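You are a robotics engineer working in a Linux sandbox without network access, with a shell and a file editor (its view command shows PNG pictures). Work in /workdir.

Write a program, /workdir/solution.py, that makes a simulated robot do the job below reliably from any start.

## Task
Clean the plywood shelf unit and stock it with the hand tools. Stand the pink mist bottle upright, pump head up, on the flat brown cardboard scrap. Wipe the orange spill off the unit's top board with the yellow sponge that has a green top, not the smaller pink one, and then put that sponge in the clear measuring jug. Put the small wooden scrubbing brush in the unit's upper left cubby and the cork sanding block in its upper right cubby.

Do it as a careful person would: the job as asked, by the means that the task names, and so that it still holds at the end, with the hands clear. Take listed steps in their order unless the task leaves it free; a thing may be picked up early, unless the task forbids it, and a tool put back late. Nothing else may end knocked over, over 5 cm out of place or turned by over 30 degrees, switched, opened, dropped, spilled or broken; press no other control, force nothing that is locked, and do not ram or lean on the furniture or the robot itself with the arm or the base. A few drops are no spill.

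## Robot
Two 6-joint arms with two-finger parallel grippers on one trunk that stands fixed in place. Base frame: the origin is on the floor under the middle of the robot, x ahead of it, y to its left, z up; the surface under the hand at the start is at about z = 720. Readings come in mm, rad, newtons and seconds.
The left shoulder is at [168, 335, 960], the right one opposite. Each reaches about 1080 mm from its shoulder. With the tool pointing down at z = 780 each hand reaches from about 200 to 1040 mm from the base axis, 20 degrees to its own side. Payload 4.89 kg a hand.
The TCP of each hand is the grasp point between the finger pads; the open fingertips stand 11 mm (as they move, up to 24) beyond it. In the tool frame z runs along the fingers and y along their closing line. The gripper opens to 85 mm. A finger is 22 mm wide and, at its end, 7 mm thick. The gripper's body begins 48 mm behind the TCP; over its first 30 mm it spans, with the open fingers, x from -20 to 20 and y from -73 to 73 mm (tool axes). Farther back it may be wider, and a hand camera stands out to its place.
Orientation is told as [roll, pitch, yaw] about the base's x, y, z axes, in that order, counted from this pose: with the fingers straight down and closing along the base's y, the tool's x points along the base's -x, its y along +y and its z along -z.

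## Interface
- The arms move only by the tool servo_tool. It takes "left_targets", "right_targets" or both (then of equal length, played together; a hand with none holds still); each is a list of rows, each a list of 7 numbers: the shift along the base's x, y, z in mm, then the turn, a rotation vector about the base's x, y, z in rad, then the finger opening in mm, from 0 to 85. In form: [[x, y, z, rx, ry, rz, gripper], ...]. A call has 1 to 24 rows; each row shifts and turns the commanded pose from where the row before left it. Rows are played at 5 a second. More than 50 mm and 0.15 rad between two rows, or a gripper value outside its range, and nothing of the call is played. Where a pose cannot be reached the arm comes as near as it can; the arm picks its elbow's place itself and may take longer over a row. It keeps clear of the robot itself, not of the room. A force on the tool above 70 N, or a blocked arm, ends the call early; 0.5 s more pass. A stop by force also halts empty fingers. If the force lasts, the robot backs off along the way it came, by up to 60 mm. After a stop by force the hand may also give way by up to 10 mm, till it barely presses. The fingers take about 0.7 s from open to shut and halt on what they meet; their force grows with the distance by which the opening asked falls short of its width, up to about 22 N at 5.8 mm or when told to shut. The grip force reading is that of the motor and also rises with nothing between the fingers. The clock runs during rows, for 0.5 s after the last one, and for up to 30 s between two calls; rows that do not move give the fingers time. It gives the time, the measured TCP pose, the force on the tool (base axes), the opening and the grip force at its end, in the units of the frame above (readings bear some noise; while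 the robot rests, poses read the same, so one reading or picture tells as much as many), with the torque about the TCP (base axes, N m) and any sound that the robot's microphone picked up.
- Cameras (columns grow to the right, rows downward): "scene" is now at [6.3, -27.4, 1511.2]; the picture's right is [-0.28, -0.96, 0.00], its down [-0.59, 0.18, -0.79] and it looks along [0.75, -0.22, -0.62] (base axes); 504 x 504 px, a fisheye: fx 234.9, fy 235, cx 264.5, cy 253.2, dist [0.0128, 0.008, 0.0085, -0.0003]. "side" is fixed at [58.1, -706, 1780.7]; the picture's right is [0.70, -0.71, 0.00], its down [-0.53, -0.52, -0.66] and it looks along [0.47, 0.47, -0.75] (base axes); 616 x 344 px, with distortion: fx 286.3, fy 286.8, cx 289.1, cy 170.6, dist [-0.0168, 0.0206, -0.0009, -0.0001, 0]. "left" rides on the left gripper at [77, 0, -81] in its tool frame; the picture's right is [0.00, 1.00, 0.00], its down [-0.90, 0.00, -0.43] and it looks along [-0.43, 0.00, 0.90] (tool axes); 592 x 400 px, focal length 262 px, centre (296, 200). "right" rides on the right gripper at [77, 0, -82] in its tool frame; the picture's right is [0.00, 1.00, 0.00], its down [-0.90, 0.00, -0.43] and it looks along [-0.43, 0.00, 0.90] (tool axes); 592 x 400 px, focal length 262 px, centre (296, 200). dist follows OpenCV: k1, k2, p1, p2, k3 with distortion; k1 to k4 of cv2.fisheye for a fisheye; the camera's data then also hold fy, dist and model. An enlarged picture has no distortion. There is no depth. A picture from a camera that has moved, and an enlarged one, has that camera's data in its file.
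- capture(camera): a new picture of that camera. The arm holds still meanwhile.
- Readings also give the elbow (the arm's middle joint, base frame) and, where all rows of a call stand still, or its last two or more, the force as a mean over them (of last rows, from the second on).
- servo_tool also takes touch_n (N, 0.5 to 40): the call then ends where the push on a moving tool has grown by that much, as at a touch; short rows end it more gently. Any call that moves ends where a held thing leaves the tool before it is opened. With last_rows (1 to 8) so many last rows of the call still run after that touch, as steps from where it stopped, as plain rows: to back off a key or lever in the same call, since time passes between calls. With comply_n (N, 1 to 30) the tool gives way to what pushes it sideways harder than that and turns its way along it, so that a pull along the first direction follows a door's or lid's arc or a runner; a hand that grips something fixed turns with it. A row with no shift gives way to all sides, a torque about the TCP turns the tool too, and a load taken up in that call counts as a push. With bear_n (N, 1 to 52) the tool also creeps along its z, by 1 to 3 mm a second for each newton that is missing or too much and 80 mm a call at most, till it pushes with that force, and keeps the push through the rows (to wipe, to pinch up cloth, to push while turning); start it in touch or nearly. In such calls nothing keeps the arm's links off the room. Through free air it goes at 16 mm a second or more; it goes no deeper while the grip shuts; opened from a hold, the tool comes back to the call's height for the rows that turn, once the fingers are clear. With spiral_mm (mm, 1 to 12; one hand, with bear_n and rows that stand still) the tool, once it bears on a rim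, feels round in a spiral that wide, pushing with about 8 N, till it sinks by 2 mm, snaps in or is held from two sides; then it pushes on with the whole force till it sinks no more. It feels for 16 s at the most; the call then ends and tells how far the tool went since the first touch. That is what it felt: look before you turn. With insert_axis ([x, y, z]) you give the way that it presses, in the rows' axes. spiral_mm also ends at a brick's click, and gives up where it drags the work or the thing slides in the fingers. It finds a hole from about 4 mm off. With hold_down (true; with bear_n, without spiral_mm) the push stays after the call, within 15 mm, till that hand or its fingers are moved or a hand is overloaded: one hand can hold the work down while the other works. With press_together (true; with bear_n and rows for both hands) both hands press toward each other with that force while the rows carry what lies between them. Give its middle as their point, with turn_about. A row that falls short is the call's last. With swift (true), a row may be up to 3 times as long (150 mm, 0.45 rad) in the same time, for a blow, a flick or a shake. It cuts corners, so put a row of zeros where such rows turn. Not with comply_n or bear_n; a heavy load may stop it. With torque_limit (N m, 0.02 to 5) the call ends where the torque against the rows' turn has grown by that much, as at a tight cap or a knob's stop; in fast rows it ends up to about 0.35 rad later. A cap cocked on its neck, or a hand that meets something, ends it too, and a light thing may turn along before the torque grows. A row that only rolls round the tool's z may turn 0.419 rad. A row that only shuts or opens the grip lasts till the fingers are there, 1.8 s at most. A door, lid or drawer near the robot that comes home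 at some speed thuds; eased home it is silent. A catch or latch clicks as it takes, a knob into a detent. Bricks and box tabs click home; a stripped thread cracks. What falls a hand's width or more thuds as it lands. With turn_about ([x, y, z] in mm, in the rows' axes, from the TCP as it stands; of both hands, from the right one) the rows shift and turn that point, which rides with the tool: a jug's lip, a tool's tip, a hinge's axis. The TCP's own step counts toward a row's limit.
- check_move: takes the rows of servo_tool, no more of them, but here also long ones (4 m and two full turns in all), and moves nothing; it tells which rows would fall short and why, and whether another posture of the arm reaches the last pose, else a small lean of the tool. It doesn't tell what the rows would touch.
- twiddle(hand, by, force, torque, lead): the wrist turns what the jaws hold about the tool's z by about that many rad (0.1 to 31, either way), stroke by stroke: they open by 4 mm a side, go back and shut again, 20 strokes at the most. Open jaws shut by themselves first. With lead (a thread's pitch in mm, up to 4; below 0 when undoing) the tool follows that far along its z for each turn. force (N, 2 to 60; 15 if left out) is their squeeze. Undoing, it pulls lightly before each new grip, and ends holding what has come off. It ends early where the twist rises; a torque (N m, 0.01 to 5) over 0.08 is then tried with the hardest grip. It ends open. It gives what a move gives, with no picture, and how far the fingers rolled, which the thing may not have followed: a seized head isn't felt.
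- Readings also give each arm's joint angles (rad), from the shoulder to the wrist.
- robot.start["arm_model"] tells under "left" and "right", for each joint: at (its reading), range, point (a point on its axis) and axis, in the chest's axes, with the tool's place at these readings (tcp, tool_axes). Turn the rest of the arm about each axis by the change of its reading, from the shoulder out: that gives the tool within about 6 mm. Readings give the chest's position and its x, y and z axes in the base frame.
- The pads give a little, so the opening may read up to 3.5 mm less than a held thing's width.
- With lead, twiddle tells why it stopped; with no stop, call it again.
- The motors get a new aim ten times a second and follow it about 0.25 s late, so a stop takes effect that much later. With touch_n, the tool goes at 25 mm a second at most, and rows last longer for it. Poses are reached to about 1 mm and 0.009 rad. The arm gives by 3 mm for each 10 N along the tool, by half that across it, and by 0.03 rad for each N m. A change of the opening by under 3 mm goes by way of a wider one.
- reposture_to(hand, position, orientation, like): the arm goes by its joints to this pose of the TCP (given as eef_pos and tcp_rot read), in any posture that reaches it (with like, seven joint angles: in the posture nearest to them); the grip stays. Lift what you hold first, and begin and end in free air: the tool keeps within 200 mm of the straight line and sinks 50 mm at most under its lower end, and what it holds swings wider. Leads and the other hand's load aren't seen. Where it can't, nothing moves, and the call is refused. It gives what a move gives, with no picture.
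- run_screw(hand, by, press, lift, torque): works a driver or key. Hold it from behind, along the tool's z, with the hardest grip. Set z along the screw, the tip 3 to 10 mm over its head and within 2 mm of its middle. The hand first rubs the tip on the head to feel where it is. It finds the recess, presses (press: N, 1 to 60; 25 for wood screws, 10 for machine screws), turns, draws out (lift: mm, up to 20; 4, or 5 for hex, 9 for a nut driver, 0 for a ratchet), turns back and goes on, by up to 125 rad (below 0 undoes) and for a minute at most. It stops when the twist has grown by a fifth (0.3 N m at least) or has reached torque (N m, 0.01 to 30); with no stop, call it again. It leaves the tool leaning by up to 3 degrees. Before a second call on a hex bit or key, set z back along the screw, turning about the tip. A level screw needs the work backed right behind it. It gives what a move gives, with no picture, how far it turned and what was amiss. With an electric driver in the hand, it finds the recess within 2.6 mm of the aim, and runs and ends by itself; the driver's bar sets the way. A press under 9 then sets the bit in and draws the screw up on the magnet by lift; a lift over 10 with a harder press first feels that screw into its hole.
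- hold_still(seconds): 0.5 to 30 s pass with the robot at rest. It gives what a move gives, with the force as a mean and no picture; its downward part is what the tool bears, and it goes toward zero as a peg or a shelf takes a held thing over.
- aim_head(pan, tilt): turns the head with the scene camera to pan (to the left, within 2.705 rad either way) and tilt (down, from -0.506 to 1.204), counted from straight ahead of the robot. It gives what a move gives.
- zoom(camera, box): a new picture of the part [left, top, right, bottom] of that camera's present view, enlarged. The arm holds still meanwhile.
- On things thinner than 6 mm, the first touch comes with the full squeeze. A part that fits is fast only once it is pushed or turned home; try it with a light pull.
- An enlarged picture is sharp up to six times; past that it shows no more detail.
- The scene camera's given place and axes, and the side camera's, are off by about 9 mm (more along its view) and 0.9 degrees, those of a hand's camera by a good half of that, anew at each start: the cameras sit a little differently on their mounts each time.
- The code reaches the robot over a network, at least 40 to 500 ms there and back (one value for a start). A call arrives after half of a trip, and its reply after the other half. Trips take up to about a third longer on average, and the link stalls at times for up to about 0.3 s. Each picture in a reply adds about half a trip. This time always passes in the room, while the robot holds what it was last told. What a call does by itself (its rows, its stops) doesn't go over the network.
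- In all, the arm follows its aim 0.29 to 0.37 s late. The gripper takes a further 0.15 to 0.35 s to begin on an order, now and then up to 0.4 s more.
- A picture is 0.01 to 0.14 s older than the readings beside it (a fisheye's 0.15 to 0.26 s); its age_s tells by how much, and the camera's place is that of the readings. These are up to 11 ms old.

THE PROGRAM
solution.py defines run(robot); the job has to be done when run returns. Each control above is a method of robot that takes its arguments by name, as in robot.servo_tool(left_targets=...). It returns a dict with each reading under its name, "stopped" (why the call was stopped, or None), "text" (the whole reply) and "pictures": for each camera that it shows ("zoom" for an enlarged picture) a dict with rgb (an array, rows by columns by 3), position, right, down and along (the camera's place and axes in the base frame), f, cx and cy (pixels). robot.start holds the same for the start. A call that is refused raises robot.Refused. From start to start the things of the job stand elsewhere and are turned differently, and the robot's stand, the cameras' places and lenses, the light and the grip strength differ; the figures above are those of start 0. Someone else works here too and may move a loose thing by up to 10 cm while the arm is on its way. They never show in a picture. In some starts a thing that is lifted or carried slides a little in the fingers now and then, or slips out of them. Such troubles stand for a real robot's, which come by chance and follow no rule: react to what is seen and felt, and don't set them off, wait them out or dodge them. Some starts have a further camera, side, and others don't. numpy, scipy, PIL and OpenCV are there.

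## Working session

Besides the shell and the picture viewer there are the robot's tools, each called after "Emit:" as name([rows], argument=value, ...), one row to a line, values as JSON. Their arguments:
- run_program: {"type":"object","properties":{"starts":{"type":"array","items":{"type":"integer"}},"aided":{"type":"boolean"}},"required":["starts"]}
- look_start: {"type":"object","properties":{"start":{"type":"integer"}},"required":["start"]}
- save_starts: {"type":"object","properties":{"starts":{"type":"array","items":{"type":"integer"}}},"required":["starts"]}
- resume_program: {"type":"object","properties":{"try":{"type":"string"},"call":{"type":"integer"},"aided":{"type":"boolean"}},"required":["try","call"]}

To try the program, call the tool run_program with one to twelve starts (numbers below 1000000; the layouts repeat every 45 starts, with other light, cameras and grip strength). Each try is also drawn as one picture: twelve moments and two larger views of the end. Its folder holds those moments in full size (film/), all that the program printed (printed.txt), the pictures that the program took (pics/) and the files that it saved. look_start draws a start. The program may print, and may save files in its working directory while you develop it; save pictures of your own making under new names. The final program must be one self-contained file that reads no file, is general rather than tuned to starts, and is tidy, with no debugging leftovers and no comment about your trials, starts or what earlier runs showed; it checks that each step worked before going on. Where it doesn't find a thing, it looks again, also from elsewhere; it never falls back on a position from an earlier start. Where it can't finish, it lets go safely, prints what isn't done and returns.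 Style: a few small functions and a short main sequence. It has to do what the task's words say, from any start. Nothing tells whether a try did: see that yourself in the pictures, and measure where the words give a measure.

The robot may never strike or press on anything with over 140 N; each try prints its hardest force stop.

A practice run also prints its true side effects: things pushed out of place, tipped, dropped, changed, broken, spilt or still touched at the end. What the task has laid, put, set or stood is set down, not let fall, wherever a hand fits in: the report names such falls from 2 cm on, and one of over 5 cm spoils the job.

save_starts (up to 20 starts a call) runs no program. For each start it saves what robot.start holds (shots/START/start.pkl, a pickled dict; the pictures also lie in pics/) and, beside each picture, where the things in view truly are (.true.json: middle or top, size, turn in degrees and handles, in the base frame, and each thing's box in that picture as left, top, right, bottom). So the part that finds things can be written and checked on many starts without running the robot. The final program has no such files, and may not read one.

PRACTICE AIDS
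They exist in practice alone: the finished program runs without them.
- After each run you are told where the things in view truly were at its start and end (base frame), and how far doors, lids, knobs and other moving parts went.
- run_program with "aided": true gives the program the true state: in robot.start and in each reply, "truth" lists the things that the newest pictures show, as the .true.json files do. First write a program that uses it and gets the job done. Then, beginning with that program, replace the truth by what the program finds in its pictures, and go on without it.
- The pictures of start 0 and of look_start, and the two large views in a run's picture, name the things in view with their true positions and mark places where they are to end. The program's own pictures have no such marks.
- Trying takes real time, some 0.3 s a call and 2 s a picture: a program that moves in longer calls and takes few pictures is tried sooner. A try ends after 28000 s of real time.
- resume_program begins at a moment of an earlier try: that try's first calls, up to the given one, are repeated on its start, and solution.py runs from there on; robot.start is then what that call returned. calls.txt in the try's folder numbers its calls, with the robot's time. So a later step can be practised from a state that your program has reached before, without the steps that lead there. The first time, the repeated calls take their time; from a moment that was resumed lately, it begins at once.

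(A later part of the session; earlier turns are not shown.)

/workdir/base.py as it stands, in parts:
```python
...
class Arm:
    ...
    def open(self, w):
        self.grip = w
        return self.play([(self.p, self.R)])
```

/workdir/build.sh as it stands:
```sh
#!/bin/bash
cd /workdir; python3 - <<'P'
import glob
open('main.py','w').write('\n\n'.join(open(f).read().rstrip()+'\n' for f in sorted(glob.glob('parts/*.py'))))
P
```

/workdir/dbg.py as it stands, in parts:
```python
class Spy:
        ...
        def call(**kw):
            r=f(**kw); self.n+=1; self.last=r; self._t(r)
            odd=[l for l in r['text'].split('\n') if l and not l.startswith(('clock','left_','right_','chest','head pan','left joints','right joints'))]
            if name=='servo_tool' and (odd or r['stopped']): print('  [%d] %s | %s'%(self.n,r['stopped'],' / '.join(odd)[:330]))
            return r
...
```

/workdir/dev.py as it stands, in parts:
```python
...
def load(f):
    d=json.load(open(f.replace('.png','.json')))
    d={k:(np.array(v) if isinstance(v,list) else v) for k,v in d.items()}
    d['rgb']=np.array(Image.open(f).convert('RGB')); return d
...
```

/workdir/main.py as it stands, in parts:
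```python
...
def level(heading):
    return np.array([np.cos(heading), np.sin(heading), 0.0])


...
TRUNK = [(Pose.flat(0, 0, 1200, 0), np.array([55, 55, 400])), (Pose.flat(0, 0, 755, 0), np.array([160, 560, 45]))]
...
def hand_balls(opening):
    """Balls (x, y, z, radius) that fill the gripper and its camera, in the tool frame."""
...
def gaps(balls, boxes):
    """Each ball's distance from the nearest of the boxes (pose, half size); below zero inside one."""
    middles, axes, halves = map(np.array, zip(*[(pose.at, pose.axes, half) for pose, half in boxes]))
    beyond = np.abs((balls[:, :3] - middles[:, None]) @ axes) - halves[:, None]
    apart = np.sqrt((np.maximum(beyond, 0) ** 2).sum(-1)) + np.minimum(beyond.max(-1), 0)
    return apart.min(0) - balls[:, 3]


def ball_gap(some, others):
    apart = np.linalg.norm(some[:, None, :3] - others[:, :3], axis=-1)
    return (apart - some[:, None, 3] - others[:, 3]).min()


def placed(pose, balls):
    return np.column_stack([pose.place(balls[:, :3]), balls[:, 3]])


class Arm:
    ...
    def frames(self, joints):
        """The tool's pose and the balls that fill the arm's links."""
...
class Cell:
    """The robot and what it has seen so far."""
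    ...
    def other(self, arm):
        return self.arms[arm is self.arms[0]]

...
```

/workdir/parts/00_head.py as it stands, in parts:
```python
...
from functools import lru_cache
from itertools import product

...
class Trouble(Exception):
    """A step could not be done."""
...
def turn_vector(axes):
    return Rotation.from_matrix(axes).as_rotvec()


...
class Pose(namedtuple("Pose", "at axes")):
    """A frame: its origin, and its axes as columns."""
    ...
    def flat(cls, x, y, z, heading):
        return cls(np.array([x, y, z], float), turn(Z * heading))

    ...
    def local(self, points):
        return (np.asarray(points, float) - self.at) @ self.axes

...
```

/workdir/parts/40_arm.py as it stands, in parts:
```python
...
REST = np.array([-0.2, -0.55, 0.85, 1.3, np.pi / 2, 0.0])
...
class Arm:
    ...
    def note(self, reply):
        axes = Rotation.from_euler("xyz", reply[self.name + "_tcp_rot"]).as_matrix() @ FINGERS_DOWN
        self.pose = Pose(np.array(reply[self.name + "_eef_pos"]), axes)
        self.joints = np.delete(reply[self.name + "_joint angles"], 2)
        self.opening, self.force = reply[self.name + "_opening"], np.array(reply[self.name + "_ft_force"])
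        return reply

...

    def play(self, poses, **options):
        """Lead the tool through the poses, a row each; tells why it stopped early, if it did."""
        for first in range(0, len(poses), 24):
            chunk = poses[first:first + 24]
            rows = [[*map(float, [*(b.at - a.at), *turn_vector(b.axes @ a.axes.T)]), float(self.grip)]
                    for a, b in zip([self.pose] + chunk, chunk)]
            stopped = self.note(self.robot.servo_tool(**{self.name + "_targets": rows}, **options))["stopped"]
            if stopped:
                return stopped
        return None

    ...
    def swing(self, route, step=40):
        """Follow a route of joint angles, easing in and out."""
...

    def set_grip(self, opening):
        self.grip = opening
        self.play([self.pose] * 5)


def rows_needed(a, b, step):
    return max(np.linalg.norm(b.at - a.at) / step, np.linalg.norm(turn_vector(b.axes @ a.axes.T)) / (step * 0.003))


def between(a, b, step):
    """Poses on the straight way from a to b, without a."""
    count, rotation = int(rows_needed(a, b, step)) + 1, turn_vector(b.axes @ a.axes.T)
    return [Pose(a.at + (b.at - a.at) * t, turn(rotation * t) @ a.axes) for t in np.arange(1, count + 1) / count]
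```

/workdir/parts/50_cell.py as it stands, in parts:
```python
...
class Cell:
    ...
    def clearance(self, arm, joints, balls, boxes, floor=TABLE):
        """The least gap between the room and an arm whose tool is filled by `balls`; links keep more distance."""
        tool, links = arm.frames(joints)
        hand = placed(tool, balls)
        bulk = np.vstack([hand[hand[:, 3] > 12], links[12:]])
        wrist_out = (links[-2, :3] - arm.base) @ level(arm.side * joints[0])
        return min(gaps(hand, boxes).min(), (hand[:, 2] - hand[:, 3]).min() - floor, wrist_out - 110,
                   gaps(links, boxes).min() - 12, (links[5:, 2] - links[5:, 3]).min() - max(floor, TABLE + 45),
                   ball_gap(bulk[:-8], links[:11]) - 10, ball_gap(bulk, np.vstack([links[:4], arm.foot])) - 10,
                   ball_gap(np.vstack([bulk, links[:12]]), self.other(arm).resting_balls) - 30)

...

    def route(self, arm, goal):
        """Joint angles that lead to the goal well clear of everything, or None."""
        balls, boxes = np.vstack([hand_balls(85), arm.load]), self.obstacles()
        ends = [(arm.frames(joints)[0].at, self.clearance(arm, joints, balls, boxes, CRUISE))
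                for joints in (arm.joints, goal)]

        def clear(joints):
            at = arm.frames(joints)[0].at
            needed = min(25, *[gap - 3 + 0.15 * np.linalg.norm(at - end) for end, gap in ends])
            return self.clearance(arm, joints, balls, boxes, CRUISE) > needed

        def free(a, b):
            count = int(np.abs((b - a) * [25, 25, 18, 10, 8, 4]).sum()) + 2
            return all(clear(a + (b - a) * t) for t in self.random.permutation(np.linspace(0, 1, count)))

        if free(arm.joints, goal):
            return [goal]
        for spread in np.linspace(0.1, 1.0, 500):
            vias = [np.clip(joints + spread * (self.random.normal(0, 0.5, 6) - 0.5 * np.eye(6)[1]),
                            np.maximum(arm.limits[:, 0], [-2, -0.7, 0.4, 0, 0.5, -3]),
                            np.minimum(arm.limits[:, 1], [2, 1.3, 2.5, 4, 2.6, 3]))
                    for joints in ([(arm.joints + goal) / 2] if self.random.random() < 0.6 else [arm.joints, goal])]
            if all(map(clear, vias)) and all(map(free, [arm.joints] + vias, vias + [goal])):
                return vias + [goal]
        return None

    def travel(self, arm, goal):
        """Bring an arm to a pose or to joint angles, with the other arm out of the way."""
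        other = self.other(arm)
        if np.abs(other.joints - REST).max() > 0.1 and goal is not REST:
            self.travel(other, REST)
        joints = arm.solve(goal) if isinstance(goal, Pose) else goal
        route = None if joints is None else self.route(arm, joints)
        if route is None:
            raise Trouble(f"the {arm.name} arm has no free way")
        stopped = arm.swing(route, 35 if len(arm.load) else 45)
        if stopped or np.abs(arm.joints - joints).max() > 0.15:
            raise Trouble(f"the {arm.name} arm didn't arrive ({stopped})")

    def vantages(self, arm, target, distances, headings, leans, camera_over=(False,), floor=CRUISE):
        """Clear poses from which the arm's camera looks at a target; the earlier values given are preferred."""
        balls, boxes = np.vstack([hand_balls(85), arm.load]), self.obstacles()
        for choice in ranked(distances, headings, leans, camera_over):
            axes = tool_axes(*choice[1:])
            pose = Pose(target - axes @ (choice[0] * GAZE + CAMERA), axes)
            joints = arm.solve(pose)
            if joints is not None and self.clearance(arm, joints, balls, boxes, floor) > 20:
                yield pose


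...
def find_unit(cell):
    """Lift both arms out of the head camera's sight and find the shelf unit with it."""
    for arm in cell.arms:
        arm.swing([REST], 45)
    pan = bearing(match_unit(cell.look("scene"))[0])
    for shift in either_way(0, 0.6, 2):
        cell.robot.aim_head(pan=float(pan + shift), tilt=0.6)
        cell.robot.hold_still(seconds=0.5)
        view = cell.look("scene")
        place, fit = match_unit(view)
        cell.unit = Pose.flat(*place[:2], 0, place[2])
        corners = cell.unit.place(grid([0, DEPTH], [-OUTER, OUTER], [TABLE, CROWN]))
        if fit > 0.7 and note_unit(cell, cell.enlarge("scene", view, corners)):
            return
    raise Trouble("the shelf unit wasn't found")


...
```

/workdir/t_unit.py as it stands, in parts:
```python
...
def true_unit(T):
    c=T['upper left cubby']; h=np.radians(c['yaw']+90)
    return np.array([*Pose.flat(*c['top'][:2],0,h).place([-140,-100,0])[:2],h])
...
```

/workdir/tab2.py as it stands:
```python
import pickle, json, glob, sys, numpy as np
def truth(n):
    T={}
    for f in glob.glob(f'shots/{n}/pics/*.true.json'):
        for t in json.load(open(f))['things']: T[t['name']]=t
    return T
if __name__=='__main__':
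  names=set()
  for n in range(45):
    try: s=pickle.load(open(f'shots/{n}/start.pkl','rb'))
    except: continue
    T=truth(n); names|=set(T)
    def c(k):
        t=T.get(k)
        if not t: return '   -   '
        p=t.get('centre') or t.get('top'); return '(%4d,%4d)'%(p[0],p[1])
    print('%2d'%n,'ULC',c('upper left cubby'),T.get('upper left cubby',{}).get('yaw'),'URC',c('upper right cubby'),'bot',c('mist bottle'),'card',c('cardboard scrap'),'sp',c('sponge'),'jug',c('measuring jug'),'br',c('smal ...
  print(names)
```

```bash
cd /workdir; cat > t_self.py <<'E'
from t_unit import *
import re
rec=pickle.load(open('runs/011_start0/rec.pkl','rb'))
class Rb: pass
r=Rb(); r.start=pickle.load(open('shots/0/start.pkl','rb')); cell=Cell(r); A={a.name:a for a in cell.arms}
def feats(arm,q):
    tool,links=arm.frames(q); hand=placed(tool,hand_balls(85)); w=links[-2,:3]
    return [ball_gap(hand,links[5:12]),ball_gap(hand,links[12:15]),ball_gap(hand,links[:5]),ball_gap(links[12:],links[:5]),ball_gap(np.vstack([hand,links[12:]]),arm.foot),gaps(np.vstack([hand,links]),TRUNK[:1]).min(),gaps(np.vstack([hand,links[5:]]),TRUNK[1:]).min(),ball_gap(np.vstack([hand,links]),cell.other(arm).resting_balls),ball_gap(links[15:],links[5:11]),(w-arm.base)@level(arm.side*q[0])]
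ok=[];bad=[]
for n,qs,t in rec:
    m=re.search(r'\(row (\d+): the arm would meet the (\w+)',t); k=int(m[1])-1 if m else 24
    if k>0: ok+=[feats(A[n],q) for q in qs[max(0,k-3):k]]
    if m: bad.append((m[2],feats(A[n],qs[k]),qs[k]))
ok=np.array(ok); np.set_printoptions(suppress=True,linewidth=200)
print('h-fore h-w1 h-upper w-upper foot mast plate other w2-fore radial'); print(np.sort(ok,0)[[0,3,10]].round())
for w,f,q in sorted(bad,key=lambda b:(b[0],-b[1][0]))[:48]: print(w[:3],np.round(f).astype(int),q[1:].round(1))
print([round(b[1][0]) for b in bad if b[1][0]<30])
E
python3 t_self.py
```

```text
h-fore h-w1 h-upper w-upper foot mast plate other w2-fore radial
[[-13. -13.  12.  51.   9. -95. -13.  -9.  31.   1.]
 [  2.   2.  23.  66.  19. -93.  -7.   9.  35.  18.]
 [ 11.  11.  30.  75.  44. -71.   0.  22.  37.  61.]]
oth [108  25 333 269 431   9 298 -25  59 555] [ 0.4  1.6  3.3  1.  -2.2]
oth [108  25 309 191 234  -7 135   2  57 426] [ 0.2  2.2  3.1  1.  -1.2]
oth [107  25 394 259 393  64 103   3  50 605] [ 0.5  1.7  2.4  1.  -0.5]
oth [106  25 391 260 566   2 140  18  47 759] [0.7 1.1 1.5 1.  2.3]
oth [106  25 340 254 391  17  47  10  47 577] [0.4 1.8 1.6 1.1 2. ]
oth [100  25 252 186 289 -13 167 -23  44 416] [0.4 2.1 4.  1.1 0.5]
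oth [ 95  25 341 261 497 -81 407  11  47 544] [0.1 1.2 1.3 1.4 0.7]
oth [ 89  25 401 266 420  63  86  12  50 628] [0.5 1.7 2.3 1.5 2. ]
oth [ 86  25 360 282 459 -24  63   8  57 660] [0.8 1.5 3.1 1.6 2.5]
oth [ 86  25 350 260 349 -61 261   6  59 490] [ 0.3  1.9  3.2  1.6 -1.7]
oth [ 79  25 401 266 577  12 261 -14  49 739] [0.7 1.  2.2 1.8 2.3]
rob [117  25 320 257 397 -61 289  31  47 499] [ 0.   1.7  1.5  0.6 -0.3]
rob [117  25  24  45  76  65 139 310  52 150] [-0.2  2.6  0.6  0.6  1.7]
rob [116  25 258 271 450 -53 478 142  52 416] [-0.1  1.3  0.6  0.7 -0.7]
rob [115  25  30  70  97  95 199 347  52 159] [-0.4  2.6  0.6  0.7 -0.2]
rob [115  25 161  58  77 107 -10 353  51 271] [0.6 2.6 2.4 0.7 1.4]
rob [114  25 207 235 280 -60 182 137  49 414] [0.  2.  1.  0.8 1.4]
rob [113  25 294 238 504 -34 535  55  53 376] [ 0.1  1.4  3.6  0.8 -0.8]
rob [111  25   4 123  94  32  13 313  50 181] [ 0.7  2.5  0.8  0.9 -2.3]
rob [111  25 302 242 473 -62 517  72  54 386] [0.1 1.5 3.6 0.9 1.2]
rob [110  25 204 253 275 -63 124 131  49 486] [ 0.3  1.9  0.9  0.9 -0.8]
rob [110  25 236 219 272 -41  -7 157  47 477] [ 0.4  2.1  1.6  0.9 -0.8]
rob [109  25  -4 119  73  76  42 350  49 214] [ 0.5  2.5  1.   0.9 -1.8]
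rob [109  25 233  96 122  98  -3 252  54 348] [0.3 2.5 2.7 0.9 2.3]
rob [109  25 358 260 488 -52 517 148  47 314] [-0.3  1.4  1.6  1.  -0.2]
rob [106  25 280 219 298 -25  -8 140  47 495] [0.4 2.  1.8 1.  0.9]
rob [104  25 174 276 334 -80 361 141  54 469] [0.1 1.5 0.4 1.1 1.7]
rob [102  25 256 266 371 -78 401 137  50 436] [-0.1  1.4  0.9  1.2  1.2]
rob [102  25 248 184 235 119 -19 346  48 423] [ 0.7  2.2  2.   1.2 -1.8]
rob [101  25   9 170  75  73  16 345  49 268] [ 0.7  2.3  1.   1.2 -0.5]
rob [ 99  25 254 200 258  82 -28 276  48 467] [ 0.5  2.1  1.9  1.3 -1.4]
rob [ 99  25  60 130  95 141 -18 383  47 313] [0.3 2.4 1.6 1.3 0.9]
rob [ 97  25   6 189  78  86 151 348  50 314] [ 0.   2.3  0.8  1.3 -0.4]
rob [ 97  25 213 174 224   6   0 203  48 419] [ 0.2  2.3  2.   1.3 -1.6]
rob [ 97  25  17 166  74  26 136 290  49 258] [-0.4  2.4  1.   1.3 -1.1]
rob [ 95  25   1 195  78 -43 139 228  50 322] [0.2 2.3 0.8 1.4 0.3]
rob [ 95  25  34 189  72  26 -21 233  49 323] [ 0.6  2.3  1.   1.4 -0.2]
rob [ 92  25 269 151 169  46 -23 237  57 394] [0.7 2.4 3.3 1.5 1.3]
rob [ 92  25 224 193 224  25  -3 208  47 451] [ 0.3  2.2  1.8  1.5 -0.5]
rob [ 91  25 217 187 181 132 -18 380  47 419] [ 0.7  2.2  1.8  1.5 -0.8]
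rob [ 91  25  -4 187  54  70  42 267  50 307] [ 0.4  2.3  0.8  1.5 -0.9]
rob [ 90  25  18 181  73  75 108 341  49 317] [0.  2.3 1.  1.5 1.9]
rob [ 88  25 248 210 232  78  -4 257  47 480] [0.5 2.1 1.8 1.5 1.6]
rob [ 88  25 110 180  96 145  -4 371  47 387] [0.4 2.3 1.5 1.5 1.1]
rob [ 87  25  91 102 104 -11  -9 247  48 307] [-0.1  2.5  1.9  1.6 -1.7]
rob [ 87  25 319 179 229  42  -7 210  52 449] [ 0.6  2.2  2.5  1.6 -2. ]
rob [ 87  25   7 181  27 -45  12 230  49 300] [ 0.5  2.3  0.9  1.6 -2.7]
rob [ 86  25   7 204  83  15 238 281  52 256] [-0.4  2.2  0.6  1.6  0.7]
[12, 20, 21, 14, 22, 15]
```

```bash
cd /workdir; python3 - <<'E'
s=open('/workdir/parts/40_arm.py').read()
a=s.index('    def play(self'); b=s.index('    def set_grip')
s=s[:a]+'''    def rows(self, poses):
        return {self.name + "_targets": [[*map(float, [*(b.at - a.at), *turn_vector(b.axes @ a.axes.T)]), float(self.grip)]
                                         for a, b in zip([self.pose] + poses, poses)]}

    def play(self, poses, **options):
        """Lead the tool through the poses, a row each; tells why it stopped early, if it did."""
        while poses:
            poses = between(self.pose, poses[0], 48) + poses[1:]
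            reply = self.note(self.robot.servo_tool(**self.rows(poses[:24]), **options))
            if reply["stopped"] or "out of reach" in reply["text"]:
                return reply["stopped"] or "out of reach"
            poses = poses[24:]
        return None

    def line(self, *goals, step=25, rest=1, **options):
        """Go straight from goal to goal."""
        poses = [self.pose]
        for goal in goals:
            poses += between(poses[-1], goal, step)
        return self.play(poses[1:] + poses[-1:] * rest, **options)

    def poses_on(self, route, step):
        """The rows' poses along a route of joint angles, easing in and out of every call."""
        fine = np.vstack([np.linspace(a, b, 40) for a, b in zip([self.joints] + route, route)])
        poses = [self.frames(joints)[0] for joints in fine]
        run = np.cumsum([0] + [rows_needed(a, b, step) for a, b in zip(poses, poses[1:])])
        calls, left = divmod(int(run[-1]) + 1, 21)
        steps = np.concatenate([[0.3, 0.7, *[1] * max(count - 2, 0), 0.7, 0.3, 0] for count in [21] * calls + [left]])
        marks = np.interp(np.cumsum(steps) / steps.sum() * run[-1], run, np.arange(len(fine)))
        return [self.frames([np.interp(m, np.arange(len(fine)), c) for c in fine.T])[0] for m in marks]

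    def can_follow(self, poses):
        some = poses[::-1][::len(poses) // 24 + 1][::-1]
        try:
            return "fall short" not in self.robot.check_move(**self.rows(some))["text"]
        except self.robot.Refused:
            return True

'''+s[b:]
s=s.replace("        self.play([self.pose] * 5)","        self.play([self.pose] * 5)")
open('/workdir/parts/40_arm.py','w').write(s)
s=open('/workdir/parts/50_cell.py').read()
s=s.replace('''ball_gap(bulk[:-8], links[:11]) - 10, ball_gap(bulk, np.vstack([links[:4], arm.foot])) - 10,''','''ball_gap(bulk[:-8], links[5:12]) - 28, ball_gap(bulk, np.vstack([links[:5], arm.foot])) - 32,''')
s=s.replace('''    def route(self, arm, goal):
        """Joint angles that lead to the goal well clear of everything, or None."""''','''    def routes(self, arm, goal):
        """Lists of joint angles that lead to the goal well clear of everything."""''')
s=s.replace("            return [goal]\n","            yield [goal]\n").replace("                return vias + [goal]\n        return None\n","                yield vias + [goal]\n")
a=s.index('        route = None if joints'); b=s.index('    def vantages')
s=s[:a]+'''        for route in islice(self.routes(arm, joints), 0 if joints is None else 6):
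            poses = arm.poses_on(route, 35 if len(arm.load) else 45)
            if arm.can_follow(poses):
                stopped = arm.play(poses)
                if stopped or np.abs(arm.joints - joints).max() > 0.15:
                    raise Trouble(f"the {arm.name} arm didn't arrive ({stopped})")
                return
        raise Trouble(f"the {arm.name} arm has no free way")

'''+s[b:]
s=s.replace("arm.swing([REST], 45)","arm.play(arm.poses_on([REST], 45))")
open('/workdir/parts/50_cell.py','w').write(s)
s=open('/workdir/parts/00_head.py').read()
s=s.replace("import product","import islice, product")
open('/workdir/parts/00_head.py','w').write(s)
E
./build.sh; cp exp_survey.py solution.py; cat > t_cal.py <<'E'
from t_unit import *
import sys
for d in sorted(glob.glob(f'runs/{sys.argv[1]}_*'),key=lambda s:int(s.split('start')[1])):
    n=int(d.split('start')[1])
    try: r=pickle.load(open(d+'/rec.pkl','rb'))
    except: print(n,'none'); continue
    U=Pose(*r['unit']); t=true_unit(truth(n)); T=Pose.flat(t[0],t[1],0,t[2])
    u0=[float(x) for x in open(d+'/printed.txt').read().split('unit [')[1].split('\n')[0].replace(']','').split()]
    print(n,'final',T.local(U.at)[:2].round(1),round(np.degrees(U.heading-t[2]),2),' head only',T.local(u0[:3])[:2].round(),round(np.degrees(u0[3]-t[2]),1))
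E
```

```text
(no output)
```

Emit:
run_program(starts=[3,4,5,7,11,16,20,23,27,1,2,6], aided=true)

```text
start 3: the program ran to its end; ended at 62 s after 40 calls; force stops 0; side effects: sponge was laid on the spill, not wiped over it; picture: runs/012_start3/film.png
truly, at the start (base frame, mm): mist bottle middle [778.0, -522.0, 966.0], turned -136.0 degrees; cardboard scrap middle [605.0, -69.0, 722.0], turned -146.0 degrees; sponge middle [320.0, -529.0, 736.0]; measuring jug middle [0.0, -692.0, 792.0], turned 145.0 degrees; small scrubbing brush middle [395.0, -252.0, 737.0], turned 134.0 degrees; upper left cubby top [797.0, -603.0, 949.0], turned -135.0 degrees; sanding block middle [430.0, -402.0, 735.0], turned 71.0 degrees; upper right cubby top [653.0, -747.0, 949.0], turned -135.0 degrees; thin top board middle [726.0, -673.0, 1114.0], turned -135.0 degrees; mist button middle [721.0, -462.0, 966.0], slid to -0.0 (shut 0.0, open 5.0); pump head middle [768.0, -512.0, 966.0], turned -136.0 degrees
truly, at the end (base frame, mm): mist bottle middle [778.0, -522.0, 966.0], turned -136.0 degrees; cardboard scrap middle [605.0, -69.0, 722.0], turned -146.0 degrees; sponge middle [320.0, -529.0, 736.0]; measuring jug middle [0.0, -692.0, 792.0], turned 145.0 degrees; small scrubbing brush middle [395.0, -252.0, 737.0], turned 134.0 degrees; upper left cubby top [797.0, -603.0, 949.0], turned -135.0 degrees; sanding block middle [430.0, -402.0, 735.0], turned 71.0 degrees; upper right cubby top [653.0, -747.0, 949.0], turned -135.0 degrees
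truly, parts that move: mist button slides from 0 (shut) to 5 (open) mm: -0 at the start, -0 to -0 on the way, -0 at the end
unit [ 630.58349613 -589.23666461    0.        ] -0.7888378424908653
left 3 [ 628.14752393 -573.56906122    0.        ] -0.7789257068860665
right 5 [ 628.28797338 -574.18871842    0.        ] -0.778923403284456
{'scene': [-1.2, -1.3, -13.0, 0.2, -0.3, -0.5], 'left': [0.3, -2.6, 3.4, 0.7, -0.1, -0.6], 'right': [1.4, 9.2, 9.6, -0.2, 0.1, -0.3]} 2.2387686540000002

start 4: the program crashed; ended at 15 s after 14 calls; force stops 0; side effects: sponge was laid on the spill, not wiped over it; picture: runs/012_start4/film.png
truly, at the start (base frame, mm): mist bottle middle [919.0, -734.0, 966.0], turned -136.0 degrees; cardboard scrap middle [675.0, -432.0, 722.0], turned 148.0 degrees; sponge middle [269.0, -745.0, 736.0]; measuring jug middle [57.0, -820.0, 792.0], turned -119.0 degrees; small scrubbing brush middle [566.0, -538.0, 737.0], turned -174.0 degrees; upper left cubby top [939.0, -815.0, 949.0], turned -135.0 degrees; sanding block middle [381.0, -461.0, 735.0], turned -142.0 degrees; upper right cubby top [795.0, -959.0, 949.0], turned -135.0 degrees
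truly, at the end (base frame, mm): mist bottle middle [919.0, -734.0, 966.0], turned -136.0 degrees; cardboard scrap middle [675.0, -432.0, 722.0], turned 148.0 degrees; sponge middle [269.0, -745.0, 736.0]; measuring jug middle [57.0, -820.0, 792.0], turned -119.0 degrees; small scrubbing brush middle [566.0, -538.0, 737.0], turned -174.0 degrees; upper left cubby top [939.0, -815.0, 949.0], turned -135.0 degrees; sanding block middle [381.0, -461.0, 735.0], turned -142.0 degrees; upper right cubby top [795.0, -959.0, 949.0], turned -135.0 degrees
unit [ 765.33176079 -798.81734458    0.        ] -0.7929867435102022
  [14] None | left hand out of reach, approached as far as the arm can: row 5 (row 5: joint 3 at its end (1 is at the shoulder); short by 18.0 mm and 0.052 rad)
Traceback (most recent call last):
  File "solution.py", line 14, in run
    measure_unit(cell,arm); print(arm.name,len(cell.unit_views),cell.unit.at,cell.unit.heading)
    ~~~~~~~~~~~~^^^^^^^^^^
  File "/workdir/main.py", line 567, in measure_unit
    cell.travel(arm, pose)
    ~~~~~~~~~~~^^^^^^^^^^^
  File "/workdir/main.py", line 506, in travel
    raise Trouble(f"the {arm.name} arm didn't arrive ({stopped})")
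main.Trouble: the left arm didn't arrive (out of reach)

start 5: the program ran to its end; ended at 66 s after 41 calls; force stops 0; side effects: sponge was laid on the spill, not wiped over it; picture: runs/012_start5/film.png
truly, at the start (base frame, mm): mist bottle middle [592.0, 1061.0, 966.0], turned -46.0 degrees; cardboard scrap middle [22.0, 887.0, 722.0], turned 69.0 degrees; sponge middle [423.0, 644.0, 736.0]; measuring jug middle [677.0, 225.0, 792.0], turned 79.0 degrees; small scrubbing brush middle [343.0, 573.0, 737.0], turned 141.0 degrees; upper left cubby top [673.0, 1080.0, 949.0], turned -45.0 degrees; sanding block middle [492.0, 538.0, 735.0], turned -117.0 degrees; upper right cubby top [817.0, 936.0, 949.0], turned -45.0 degrees
truly, at the end (base frame, mm): mist bottle middle [592.0, 1061.0, 966.0], turned -46.0 degrees; cardboard scrap middle [22.0, 887.0, 722.0], turned 69.0 degrees; sponge middle [423.0, 644.0, 736.0]; measuring jug middle [677.0, 225.0, 792.0], turned 79.0 degrees; small scrubbing brush middle [343.0, 573.0, 737.0], turned 141.0 degrees; upper left cubby top [673.0, 1080.0, 949.0], turned -45.0 degrees; sanding block middle [492.0, 538.0, 735.0], turned -117.0 degrees; upper right cubby top [817.0, 936.0, 949.0], turned -45.0 degrees
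truly, parts that move: mist button slides from 0 (shut) to 5 (open) mm: -0 at the start, -0 to -0 on the way, -0 at the end
unit [654.69822393 902.52868081   0.        ] 0.7794151714765968
left 3 [646.58945843 910.85050453   0.        ] 0.7449521429110086
right 5 [645.5593961  911.07108862   0.        ] 0.7890860565807596
{'scene': [-2.1, -13.5, -3.5, -0.1, -0.8, 0.4], 'left': [1.9, -4.8, -4.5, -0.1, 0.2, -0.2], 'right': [-5.4, -3.6, -0.8, -0.2, 0.3, -0.1]} 2.74061764

start 7: the program crashed; ended at 14 s after 12 calls; force stops 0; side effects: sponge was laid on the spill, not wiped over it; picture: runs/012_start7/film.png
truly, at the start (base frame, mm): mist bottle middle [769.0, 631.0, 966.0], turned -91.0 degrees; cardboard scrap middle [285.0, 911.0, 722.0], turned 161.0 degrees; sponge middle [459.0, 256.0, 736.0]; measuring jug middle [258.0, 52.0, 792.0], turned 32.0 degrees; small scrubbing brush middle [375.0, 629.0, 737.0], turned -1.0 degrees; upper left cubby top [840.0, 587.0, 949.0], turned -90.0 degrees; sanding block middle [453.0, 439.0, 735.0], turned -31.0 degrees; upper right cubby top [840.0, 384.0, 949.0], turned -90.0 degrees
truly, at the end (base frame, mm): mist bottle middle [769.0, 631.0, 966.0], turned -91.0 degrees; cardboard scrap middle [285.0, 911.0, 722.0], turned 161.0 degrees; sponge middle [459.0, 256.0, 736.0]; measuring jug middle [258.0, 52.0, 792.0], turned 32.0 degrees; small scrubbing brush middle [375.0, 629.0, 737.0], turned -1.0 degrees; upper left cubby top [840.0, 587.0, 949.0], turned -90.0 degrees; sanding block middle [453.0, 439.0, 735.0], turned -31.0 degrees; upper right cubby top [840.0, 384.0, 949.0], turned -90.0 degrees
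unit [697.48648295 484.01824763   0.        ] 0.005984624263357279
Traceback (most recent call last):
  File "solution.py", line 14, in run
    measure_unit(cell,arm); print(arm.name,len(cell.unit_views),cell.unit.at,cell.unit.heading)
    ~~~~~~~~~~~~^^^^^^^^^^
  File "/workdir/main.py", line 567, in measure_unit
    cell.travel(arm, pose)
    ~~~~~~~~~~~^^^^^^^^^^^
  File "/workdir/main.py", line 499, in travel
    self.travel(other, REST)
    ~~~~~~~~~~~^^^^^^^^^^^^^
  File "/workdir/main.py", line 506, in travel
    raise Trouble(f"the {arm.name} arm didn't arrive ({stopped})")
main.Trouble: the right arm didn't arrive (None)

start 11: the program crashed; ended at 38 s after 32 calls; force stops 0; side effects: sponge was laid on the spill, not wiped over it; picture: runs/012_start11/film.png
truly, at the start (base frame, mm): mist bottle middle [969.0, 331.0, 966.0], turned -91.0 degrees; cardboard scrap middle [535.0, 584.0, 722.0], turned -158.0 degrees; sponge middle [444.0, -216.0, 736.0]; measuring jug middle [432.0, -360.0, 792.0], turned 16.0 degrees; small scrubbing brush middle [378.0, 275.0, 737.0], turned -33.0 degrees; upper left cubby top [1040.0, 287.0, 949.0], turned -90.0 degrees; sanding block middle [480.0, 159.0, 735.0], turned 39.0 degrees; upper right cubby top [1040.0, 84.0, 949.0], turned -90.0 degrees
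truly, at the end (base frame, mm): mist bottle middle [969.0, 331.0, 966.0], turned -91.0 degrees; cardboard scrap middle [535.0, 584.0, 722.0], turned -158.0 degrees; sponge middle [444.0, -216.0, 736.0]; measuring jug middle [432.0, -360.0, 792.0], turned 16.0 degrees; small scrubbing brush middle [378.0, 275.0, 737.0], turned -33.0 degrees; upper left cubby top [1040.0, 287.0, 949.0], turned -90.0 degrees; sanding block middle [480.0, 159.0, 735.0], turned 39.0 degrees; upper right cubby top [1040.0, 84.0, 949.0], turned -90.0 degrees
truly, parts that move: mist button slides from 0 (shut) to 5 (open) mm: -0 at the start, -0 to -0 on the way, -0 at the end
unit [899.41016111 191.336819     0.        ] -0.0021549082410998446
left 3 [899.53988561 187.0591657    0.        ] 0.003658913551783829
Traceback (most recent call last):
  File "solution.py", line 14, in run
    measure_unit(cell,arm); print(arm.name,len(cell.unit_views),cell.unit.at,cell.unit.heading)
    ~~~~~~~~~~~~^^^^^^^^^^
  File "/workdir/main.py", line 567, in measure_unit
    cell.travel(arm, pose)
    ~~~~~~~~~~~^^^^^^^^^^^
  File "/workdir/main.py", line 508, in travel
    raise Trouble(f"the {arm.name} arm has no free way")
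main.Trouble: the right arm has no free way

start 16: the program crashed; ended at 38 s after 26 calls; force stops 0; side effects: sponge was laid on the spill, not wiped over it; picture: runs/012_start16/film.png
truly, at the start (base frame, mm): mist bottle middle [628.0, 813.0, 966.0], turned -46.0 degrees; cardboard scrap middle [111.0, 694.0, 722.0], turned -126.0 degrees; sponge middle [689.0, 372.0, 736.0]; measuring jug middle [685.0, -24.0, 792.0], turned -85.0 degrees; small scrubbing brush middle [371.0, 421.0, 737.0], turned 84.0 degrees; upper left cubby top [709.0, 832.0, 949.0], turned -45.0 degrees; sanding block middle [502.0, 371.0, 735.0], turned -145.0 degrees; upper right cubby top [853.0, 689.0, 949.0], turned -45.0 degrees
truly, at the end (base frame, mm): mist bottle middle [628.0, 813.0, 966.0], turned -46.0 degrees; cardboard scrap middle [111.0, 694.0, 722.0], turned -126.0 degrees; sponge middle [689.0, 372.0, 736.0]; measuring jug middle [685.0, -24.0, 792.0], turned -85.0 degrees; small scrubbing brush middle [371.0, 421.0, 737.0], turned 84.0 degrees; upper left cubby top [709.0, 832.0, 949.0], turned -45.0 degrees; sanding block middle [502.0, 371.0, 735.0], turned -145.0 degrees; upper right cubby top [853.0, 689.0, 949.0], turned -45.0 degrees
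truly, parts that move: mist button slides from 0 (shut) to 5 (open) mm: -0 at the start, -0 to -0 on the way, -0 at the end
  [1] None | left hand out of reach, approached as far as the arm can: row 8 (row 8: the arm can't take that pose from this posture; short by 23.0 mm and 0.052 rad)
unit [680.52291183 666.02619704   0.        ] 0.7893521581581218
left 3 [680.36540351 663.43980397   0.        ] 0.7919454775483383
  [26] None | left hand out of reach, approached as far as the arm can: row 16 (row 16: the arm can't take that pose from this posture; short by 33.0 mm and 0.087 rad)
Traceback (most recent call last):
  File "solution.py", line 14, in run
    measure_unit(cell,arm); print(arm.name,len(cell.unit_views),cell.unit.at,cell.unit.heading)
    ~~~~~~~~~~~~^^^^^^^^^^
  File "/workdir/main.py", line 567, in measure_unit
    cell.travel(arm, pose)
    ~~~~~~~~~~~^^^^^^^^^^^
  File "/workdir/main.py", line 499, in travel
    self.travel(other, REST)
    ~~~~~~~~~~~^^^^^^^^^^^^^
  File "/workdir/main.py", line 506, in travel
    raise Trouble(f"the {arm.name} arm didn't arrive ({stopped})")
main.Trouble: the left arm didn't arrive (out of reach)

start 20: the program crashed; ended at 12 s after 12 calls; force stops 0; side effects: sponge was laid on the spill, not wiped over it; picture: runs/012_start20/film.png
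truly, at the start (base frame, mm): mist bottle middle [663.0, 707.0, 966.0], turned -46.0 degrees; cardboard scrap middle [298.0, 588.0, 722.0], turned -127.0 degrees; sponge middle [713.0, 227.0, 736.0]; measuring jug middle [576.0, 58.0, 792.0], turned 11.0 degrees; small scrubbing brush middle [336.0, 335.0, 737.0], turned 148.0 degrees; upper left cubby top [744.0, 727.0, 949.0], turned -45.0 degrees; sanding block middle [556.0, 289.0, 735.0], turned -48.0 degrees; upper right cubby top [888.0, 583.0, 949.0], turned -45.0 degrees; mist button middle [604.0, 651.0, 966.0], slid to -0.0 (shut 0.0, open 5.0); pump head middle [653.0, 698.0, 966.0], turned -46.0 degrees; thin top board middle [814.0, 656.0, 1114.0], turned -45.0 degrees
truly, at the end (base frame, mm): mist bottle middle [663.0, 707.0, 966.0], turned -46.0 degrees; cardboard scrap middle [298.0, 588.0, 722.0], turned -127.0 degrees; sponge middle [713.0, 227.0, 736.0]; measuring jug middle [576.0, 58.0, 792.0], turned 11.0 degrees; small scrubbing brush middle [336.0, 335.0, 737.0], turned 148.0 degrees; upper left cubby top [744.0, 727.0, 949.0], turned -45.0 degrees; sanding block middle [556.0, 289.0, 735.0], turned -48.0 degrees; upper right cubby top [888.0, 583.0, 949.0], turned -45.0 degrees
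truly, parts that move: mist button slides from 0 (shut) to 5 (open) mm: -0 at the start, -0 to -0 on the way, -0 at the end
  [1] None | left hand out of reach, approached as far as the arm can: row 11 (row 11: the arm can't take that pose from this posture; short by 22.0 mm and 0.035 rad)
unit [717.97327183 548.08456138   0.        ] 0.7759598789456312
Traceback (most recent call last):
  File "solution.py", line 14, in run
    measure_unit(cell,arm); print(arm.name,len(cell.unit_views),cell.unit.at,cell.unit.heading)
    ~~~~~~~~~~~~^^^^^^^^^^
  File "/workdir/main.py", line 567, in measure_unit
    cell.travel(arm, pose)
    ~~~~~~~~~~~^^^^^^^^^^^
  File "/workdir/main.py", line 499, in travel
    self.travel(other, REST)
    ~~~~~~~~~~~^^^^^^^^^^^^^
  File "/workdir/main.py", line 506, in travel
    raise Trouble(f"the {arm.name} arm didn't arrive ({stopped})")
main.Trouble: the right arm didn't arrive (None)

start 23: the program ran to its end; ended at 65 s after 40 calls; force stops 0; side effects: sponge was laid on the spill, not wiped over it; picture: runs/012_start23/film.png
truly, at the start (base frame, mm): mist bottle middle [663.0, 637.0, 966.0], turned -46.0 degrees; cardboard scrap middle [381.0, 320.0, 722.0], turned -129.0 degrees; sponge middle [631.0, -41.0, 736.0]; measuring jug middle [721.0, -152.0, 792.0], turned -137.0 degrees; small scrubbing brush middle [500.0, 211.0, 737.0], turned -47.0 degrees; upper left cubby top [744.0, 656.0, 949.0], turned -45.0 degrees; sanding block middle [660.0, 95.0, 735.0], turned -27.0 degrees; upper right cubby top [888.0, 512.0, 949.0], turned -45.0 degrees
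truly, at the end (base frame, mm): mist bottle middle [663.0, 637.0, 966.0], turned -46.0 degrees; cardboard scrap middle [381.0, 320.0, 722.0], turned -129.0 degrees; sponge middle [631.0, -41.0, 736.0]; measuring jug middle [721.0, -152.0, 792.0], turned -137.0 degrees; small scrubbing brush middle [500.0, 211.0, 737.0], turned -47.0 degrees; upper left cubby top [744.0, 656.0, 949.0], turned -45.0 degrees; sanding block middle [660.0, 95.0, 735.0], turned -27.0 degrees; upper right cubby top [888.0, 512.0, 949.0], turned -45.0 degrees
truly, parts that move: mist button slides from 0 (shut) to 5 (open) mm: -0 at the start, -0 to -0 on the way, -0 at the end
unit [707.24758175 475.59812118   0.        ] 0.784644153187524
left 3 [714.94086249 486.77400636   0.        ] 0.7895491092161113
right 5 [715.98160122 487.56121943   0.        ] 0.787990793138967
{'scene': [-2.1, -1.7, 14.6, -1.0, -0.0, -0.3], 'left': [-0.3, -3.4, 1.1, -0.4, 0.4, -0.6], 'right': [0.6, -0.7, 3.0, -0.5, -0.3, -0.1]} 1.9859978600000001

start 27: the program ran to its end; ended at 67 s after 40 calls; force stops 0; side effects: sponge was laid on the spill, not wiped over it; picture: runs/012_start27/film.png
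truly, at the start (base frame, mm): mist bottle middle [592.0, 566.0, 966.0], turned -46.0 degrees; cardboard scrap middle [367.0, 470.0, 722.0], turned 56.0 degrees; sponge middle [520.0, 170.0, 736.0]; measuring jug middle [564.0, -73.0, 792.0], turned -122.0 degrees; small scrubbing brush middle [241.0, 74.0, 737.0], turned 135.0 degrees; upper left cubby top [674.0, 585.0, 949.0], turned -45.0 degrees; sanding block middle [418.0, 132.0, 735.0], turned 128.0 degrees; upper right cubby top [818.0, 441.0, 949.0], turned -45.0 degrees; mist button middle [533.0, 509.0, 966.0], slid to -0.0 (shut 0.0, open 5.0); pump head middle [582.0, 556.0, 966.0], turned -46.0 degrees; thin top board middle [744.0, 514.0, 1114.0], turned -45.0 degrees
truly, at the end (base frame, mm): mist bottle middle [592.0, 566.0, 966.0], turned -46.0 degrees; cardboard scrap middle [367.0, 470.0, 722.0], turned 56.0 degrees; sponge middle [520.0, 170.0, 736.0]; measuring jug middle [564.0, -73.0, 792.0], turned -122.0 degrees; small scrubbing brush middle [241.0, 74.0, 737.0], turned 135.0 degrees; upper left cubby top [674.0, 585.0, 949.0], turned -45.0 degrees; sanding block middle [418.0, 132.0, 735.0], turned 128.0 degrees; upper right cubby top [818.0, 441.0, 949.0], turned -45.0 degrees
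truly, parts that move: mist button slides from 0 (shut) to 5 (open) mm: -0 at the start, -0 to -0 on the way, -0 at the end
unit [639.0952219  411.30730612   0.        ] 0.7875198522968831
left 3 [644.32761474 416.10714302   0.        ] 0.7884893830886996
right 5 [645.63530417 416.67318535   0.        ] 0.7869914476560773
{'scene': [-1.3, -0.0, 9.6, 0.0, 0.1, -0.1], 'left': [1.1, -5.4, -5.9, -0.2, 0.3, -0.1], 'right': [1.3, -5.6, 6.2, -0.0, 0.5, -0.0]} 2.7408076230000002

start 1: the program crashed; ended at 16 s after 17 calls; force stops 0; side effects: sponge was laid on the spill, not wiped over it; picture: runs/012_start1/film.png
truly, at the start (base frame, mm): mist bottle middle [969.0, 131.0, 966.0], turned -91.0 degrees; cardboard scrap middle [622.0, 178.0, 722.0], turned -177.0 degrees; sponge middle [498.0, -72.0, 736.0]; measuring jug middle [572.0, -405.0, 792.0], turned -6.0 degrees; small scrubbing brush middle [499.0, 105.0, 737.0], turned -64.0 degrees; upper left cubby top [1040.0, 87.0, 949.0], turned -90.0 degrees; sanding block middle [619.0, -22.0, 735.0], turned 152.0 degrees; upper right cubby top [1040.0, -116.0, 949.0], turned -90.0 degrees
truly, at the end (base frame, mm): mist bottle middle [969.0, 131.0, 966.0], turned -91.0 degrees; cardboard scrap middle [622.0, 178.0, 722.0], turned -177.0 degrees; sponge middle [498.0, -72.0, 736.0]; measuring jug middle [572.0, -405.0, 792.0], turned -6.0 degrees; small scrubbing brush middle [499.0, 105.0, 737.0], turned -64.0 degrees; upper left cubby top [1040.0, 87.0, 949.0], turned -90.0 degrees; sanding block middle [619.0, -22.0, 735.0], turned 152.0 degrees; upper right cubby top [1040.0, -116.0, 949.0], turned -90.0 degrees
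unit [903.01698789  -8.70750876   0.        ] 0.002414673957124879
  [17] None | left hand out of reach, approached as far as the arm can: row 6 (row 6: joint 3 at its end (1 is at the shoulder); short by 23.0 mm and 0.07 rad)
Traceback (most recent call last):
  File "solution.py", line 14, in run
    measure_unit(cell,arm); print(arm.name,len(cell.unit_views),cell.unit.at,cell.unit.heading)
    ~~~~~~~~~~~~^^^^^^^^^^
  File "/workdir/main.py", line 567, in measure_unit
    cell.travel(arm, pose)
    ~~~~~~~~~~~^^^^^^^^^^^
  File "/workdir/main.py", line 506, in travel
    raise Trouble(f"the {arm.name} arm didn't arrive ({stopped})")
main.Trouble: the left arm didn't arrive (out of reach)

start 2: the program crashed; ended at 50 s after 31 calls; force stops 0; side effects: sponge was laid on the spill, not wiped over it; picture: runs/012_start2/film.png
truly, at the start (base frame, mm): mist bottle middle [969.0, 131.0, 966.0], turned -91.0 degrees; cardboard scrap middle [725.0, 279.0, 722.0], turned 157.0 degrees; sponge middle [563.0, -127.0, 736.0]; measuring jug middle [534.0, -506.0, 792.0], turned -106.0 degrees; small scrubbing brush middle [620.0, 92.0, 737.0], turned -112.0 degrees; upper left cubby top [1040.0, 87.0, 949.0], turned -90.0 degrees; sanding block middle [415.0, -26.0, 735.0], turned 163.0 degrees; upper right cubby top [1040.0, -116.0, 949.0], turned -90.0 degrees
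truly, at the end (base frame, mm): mist bottle middle [969.0, 131.0, 966.0], turned -91.0 degrees; cardboard scrap middle [725.0, 279.0, 722.0], turned 157.0 degrees; sponge middle [563.0, -127.0, 736.0]; measuring jug middle [534.0, -506.0, 792.0], turned -106.0 degrees; small scrubbing brush middle [620.0, 92.0, 737.0], turned -112.0 degrees; upper left cubby top [1040.0, 87.0, 949.0], turned -90.0 degrees; sanding block middle [415.0, -26.0, 735.0], turned 163.0 degrees; upper right cubby top [1040.0, -116.0, 949.0], turned -90.0 degrees
truly, parts that move: mist button slides from 0 (shut) to 5 (open) mm: -0 at the start, -0 to -0 on the way, -0 at the end
unit [ 8.83410106e+02 -2.59931610e-01  0.00000000e+00] 0.013494283606888355
left 3 [894.57744503 -10.88223858   0.        ] -0.01906088512897679
Traceback (most recent call last):
  File "solution.py", line 14, in run
    measure_unit(cell,arm); print(arm.name,len(cell.unit_views),cell.unit.at,cell.unit.heading)
    ~~~~~~~~~~~~^^^^^^^^^^
  File "/workdir/main.py", line 567, in measure_unit
    cell.travel(arm, pose)
    ~~~~~~~~~~~^^^^^^^^^^^
  File "/workdir/main.py", line 499, in travel
    self.travel(other, REST)
    ~~~~~~~~~~~^^^^^^^^^^^^^
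  File "/workdir/main.py", line 506, in travel
    raise Trouble(f"the {arm.name} arm didn't arrive ({stopped})")
main.Trouble: the left arm didn't arrive (None)

start 6: the program crashed; ended at 15 s after 17 calls; force stops 0; side effects: sponge was laid on the spill, not wiped over it; picture: runs/012_start6/film.png
truly, at the start (base frame, mm): mist bottle middle [919.0, 181.0, 966.0], turned -91.0 degrees; cardboard scrap middle [484.0, 461.0, 722.0], turned -89.0 degrees; sponge middle [383.0, -179.0, 736.0]; measuring jug middle [560.0, -135.0, 792.0], turned -87.0 degrees; small scrubbing brush middle [456.0, 108.0, 737.0], turned 54.0 degrees; upper left cubby top [990.0, 137.0, 949.0], turned -90.0 degrees; sanding block middle [337.0, 17.0, 735.0], turned -13.0 degrees; upper right cubby top [990.0, -66.0, 949.0], turned -90.0 degrees
truly, at the end (base frame, mm): mist bottle middle [919.0, 181.0, 966.0], turned -91.0 degrees; cardboard scrap middle [484.0, 461.0, 722.0], turned -89.0 degrees; sponge middle [383.0, -179.0, 736.0]; measuring jug middle [560.0, -135.0, 792.0], turned -87.0 degrees; small scrubbing brush middle [456.0, 108.0, 737.0], turned 54.0 degrees; upper left cubby top [990.0, 137.0, 949.0], turned -90.0 degrees; sanding block middle [337.0, 17.0, 735.0], turned -13.0 degrees; upper right cubby top [990.0, -66.0, 949.0], turned -90.0 degrees
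unit [847.36101586  42.84843225   0.        ] -0.0022595552518915075
  [17] None | left hand out of reach, approached as far as the arm can: row 9 (row 9: joint 3 at its end (1 is at the shoulder); short by 19.0 mm and 0.07 rad)
Traceback (most recent call last):
  File "solution.py", line 14, in run
    measure_unit(cell,arm); print(arm.name,len(cell.unit_views),cell.unit.at,cell.unit.heading)
    ~~~~~~~~~~~~^^^^^^^^^^
  File "/workdir/main.py", line 567, in measure_unit
    cell.travel(arm, pose)
    ~~~~~~~~~~~^^^^^^^^^^^
  File "/workdir/main.py", line 506, in travel
    raise Trouble(f"the {arm.name} arm didn't arrive ({stopped})")
main.Trouble: the left arm didn't arrive (out of reach)
```

```bash
cd /workdir; python3 t_cal.py 012
```

```text
1 none
2 none
3 final [0.3 1.1] 0.37  head only [13. -8.] -0.2
4 none
5 final [ 1.1 -0. ] 0.21  head only [  2. -13.] -0.3
6 none
7 none
11 none
16 none
20 none
23 final [1.1 0.7] 0.15  head only [-14.  -2.] -0.0
27 final [0.9 1. ] 0.09  head only [-8.  2.] 0.1
```

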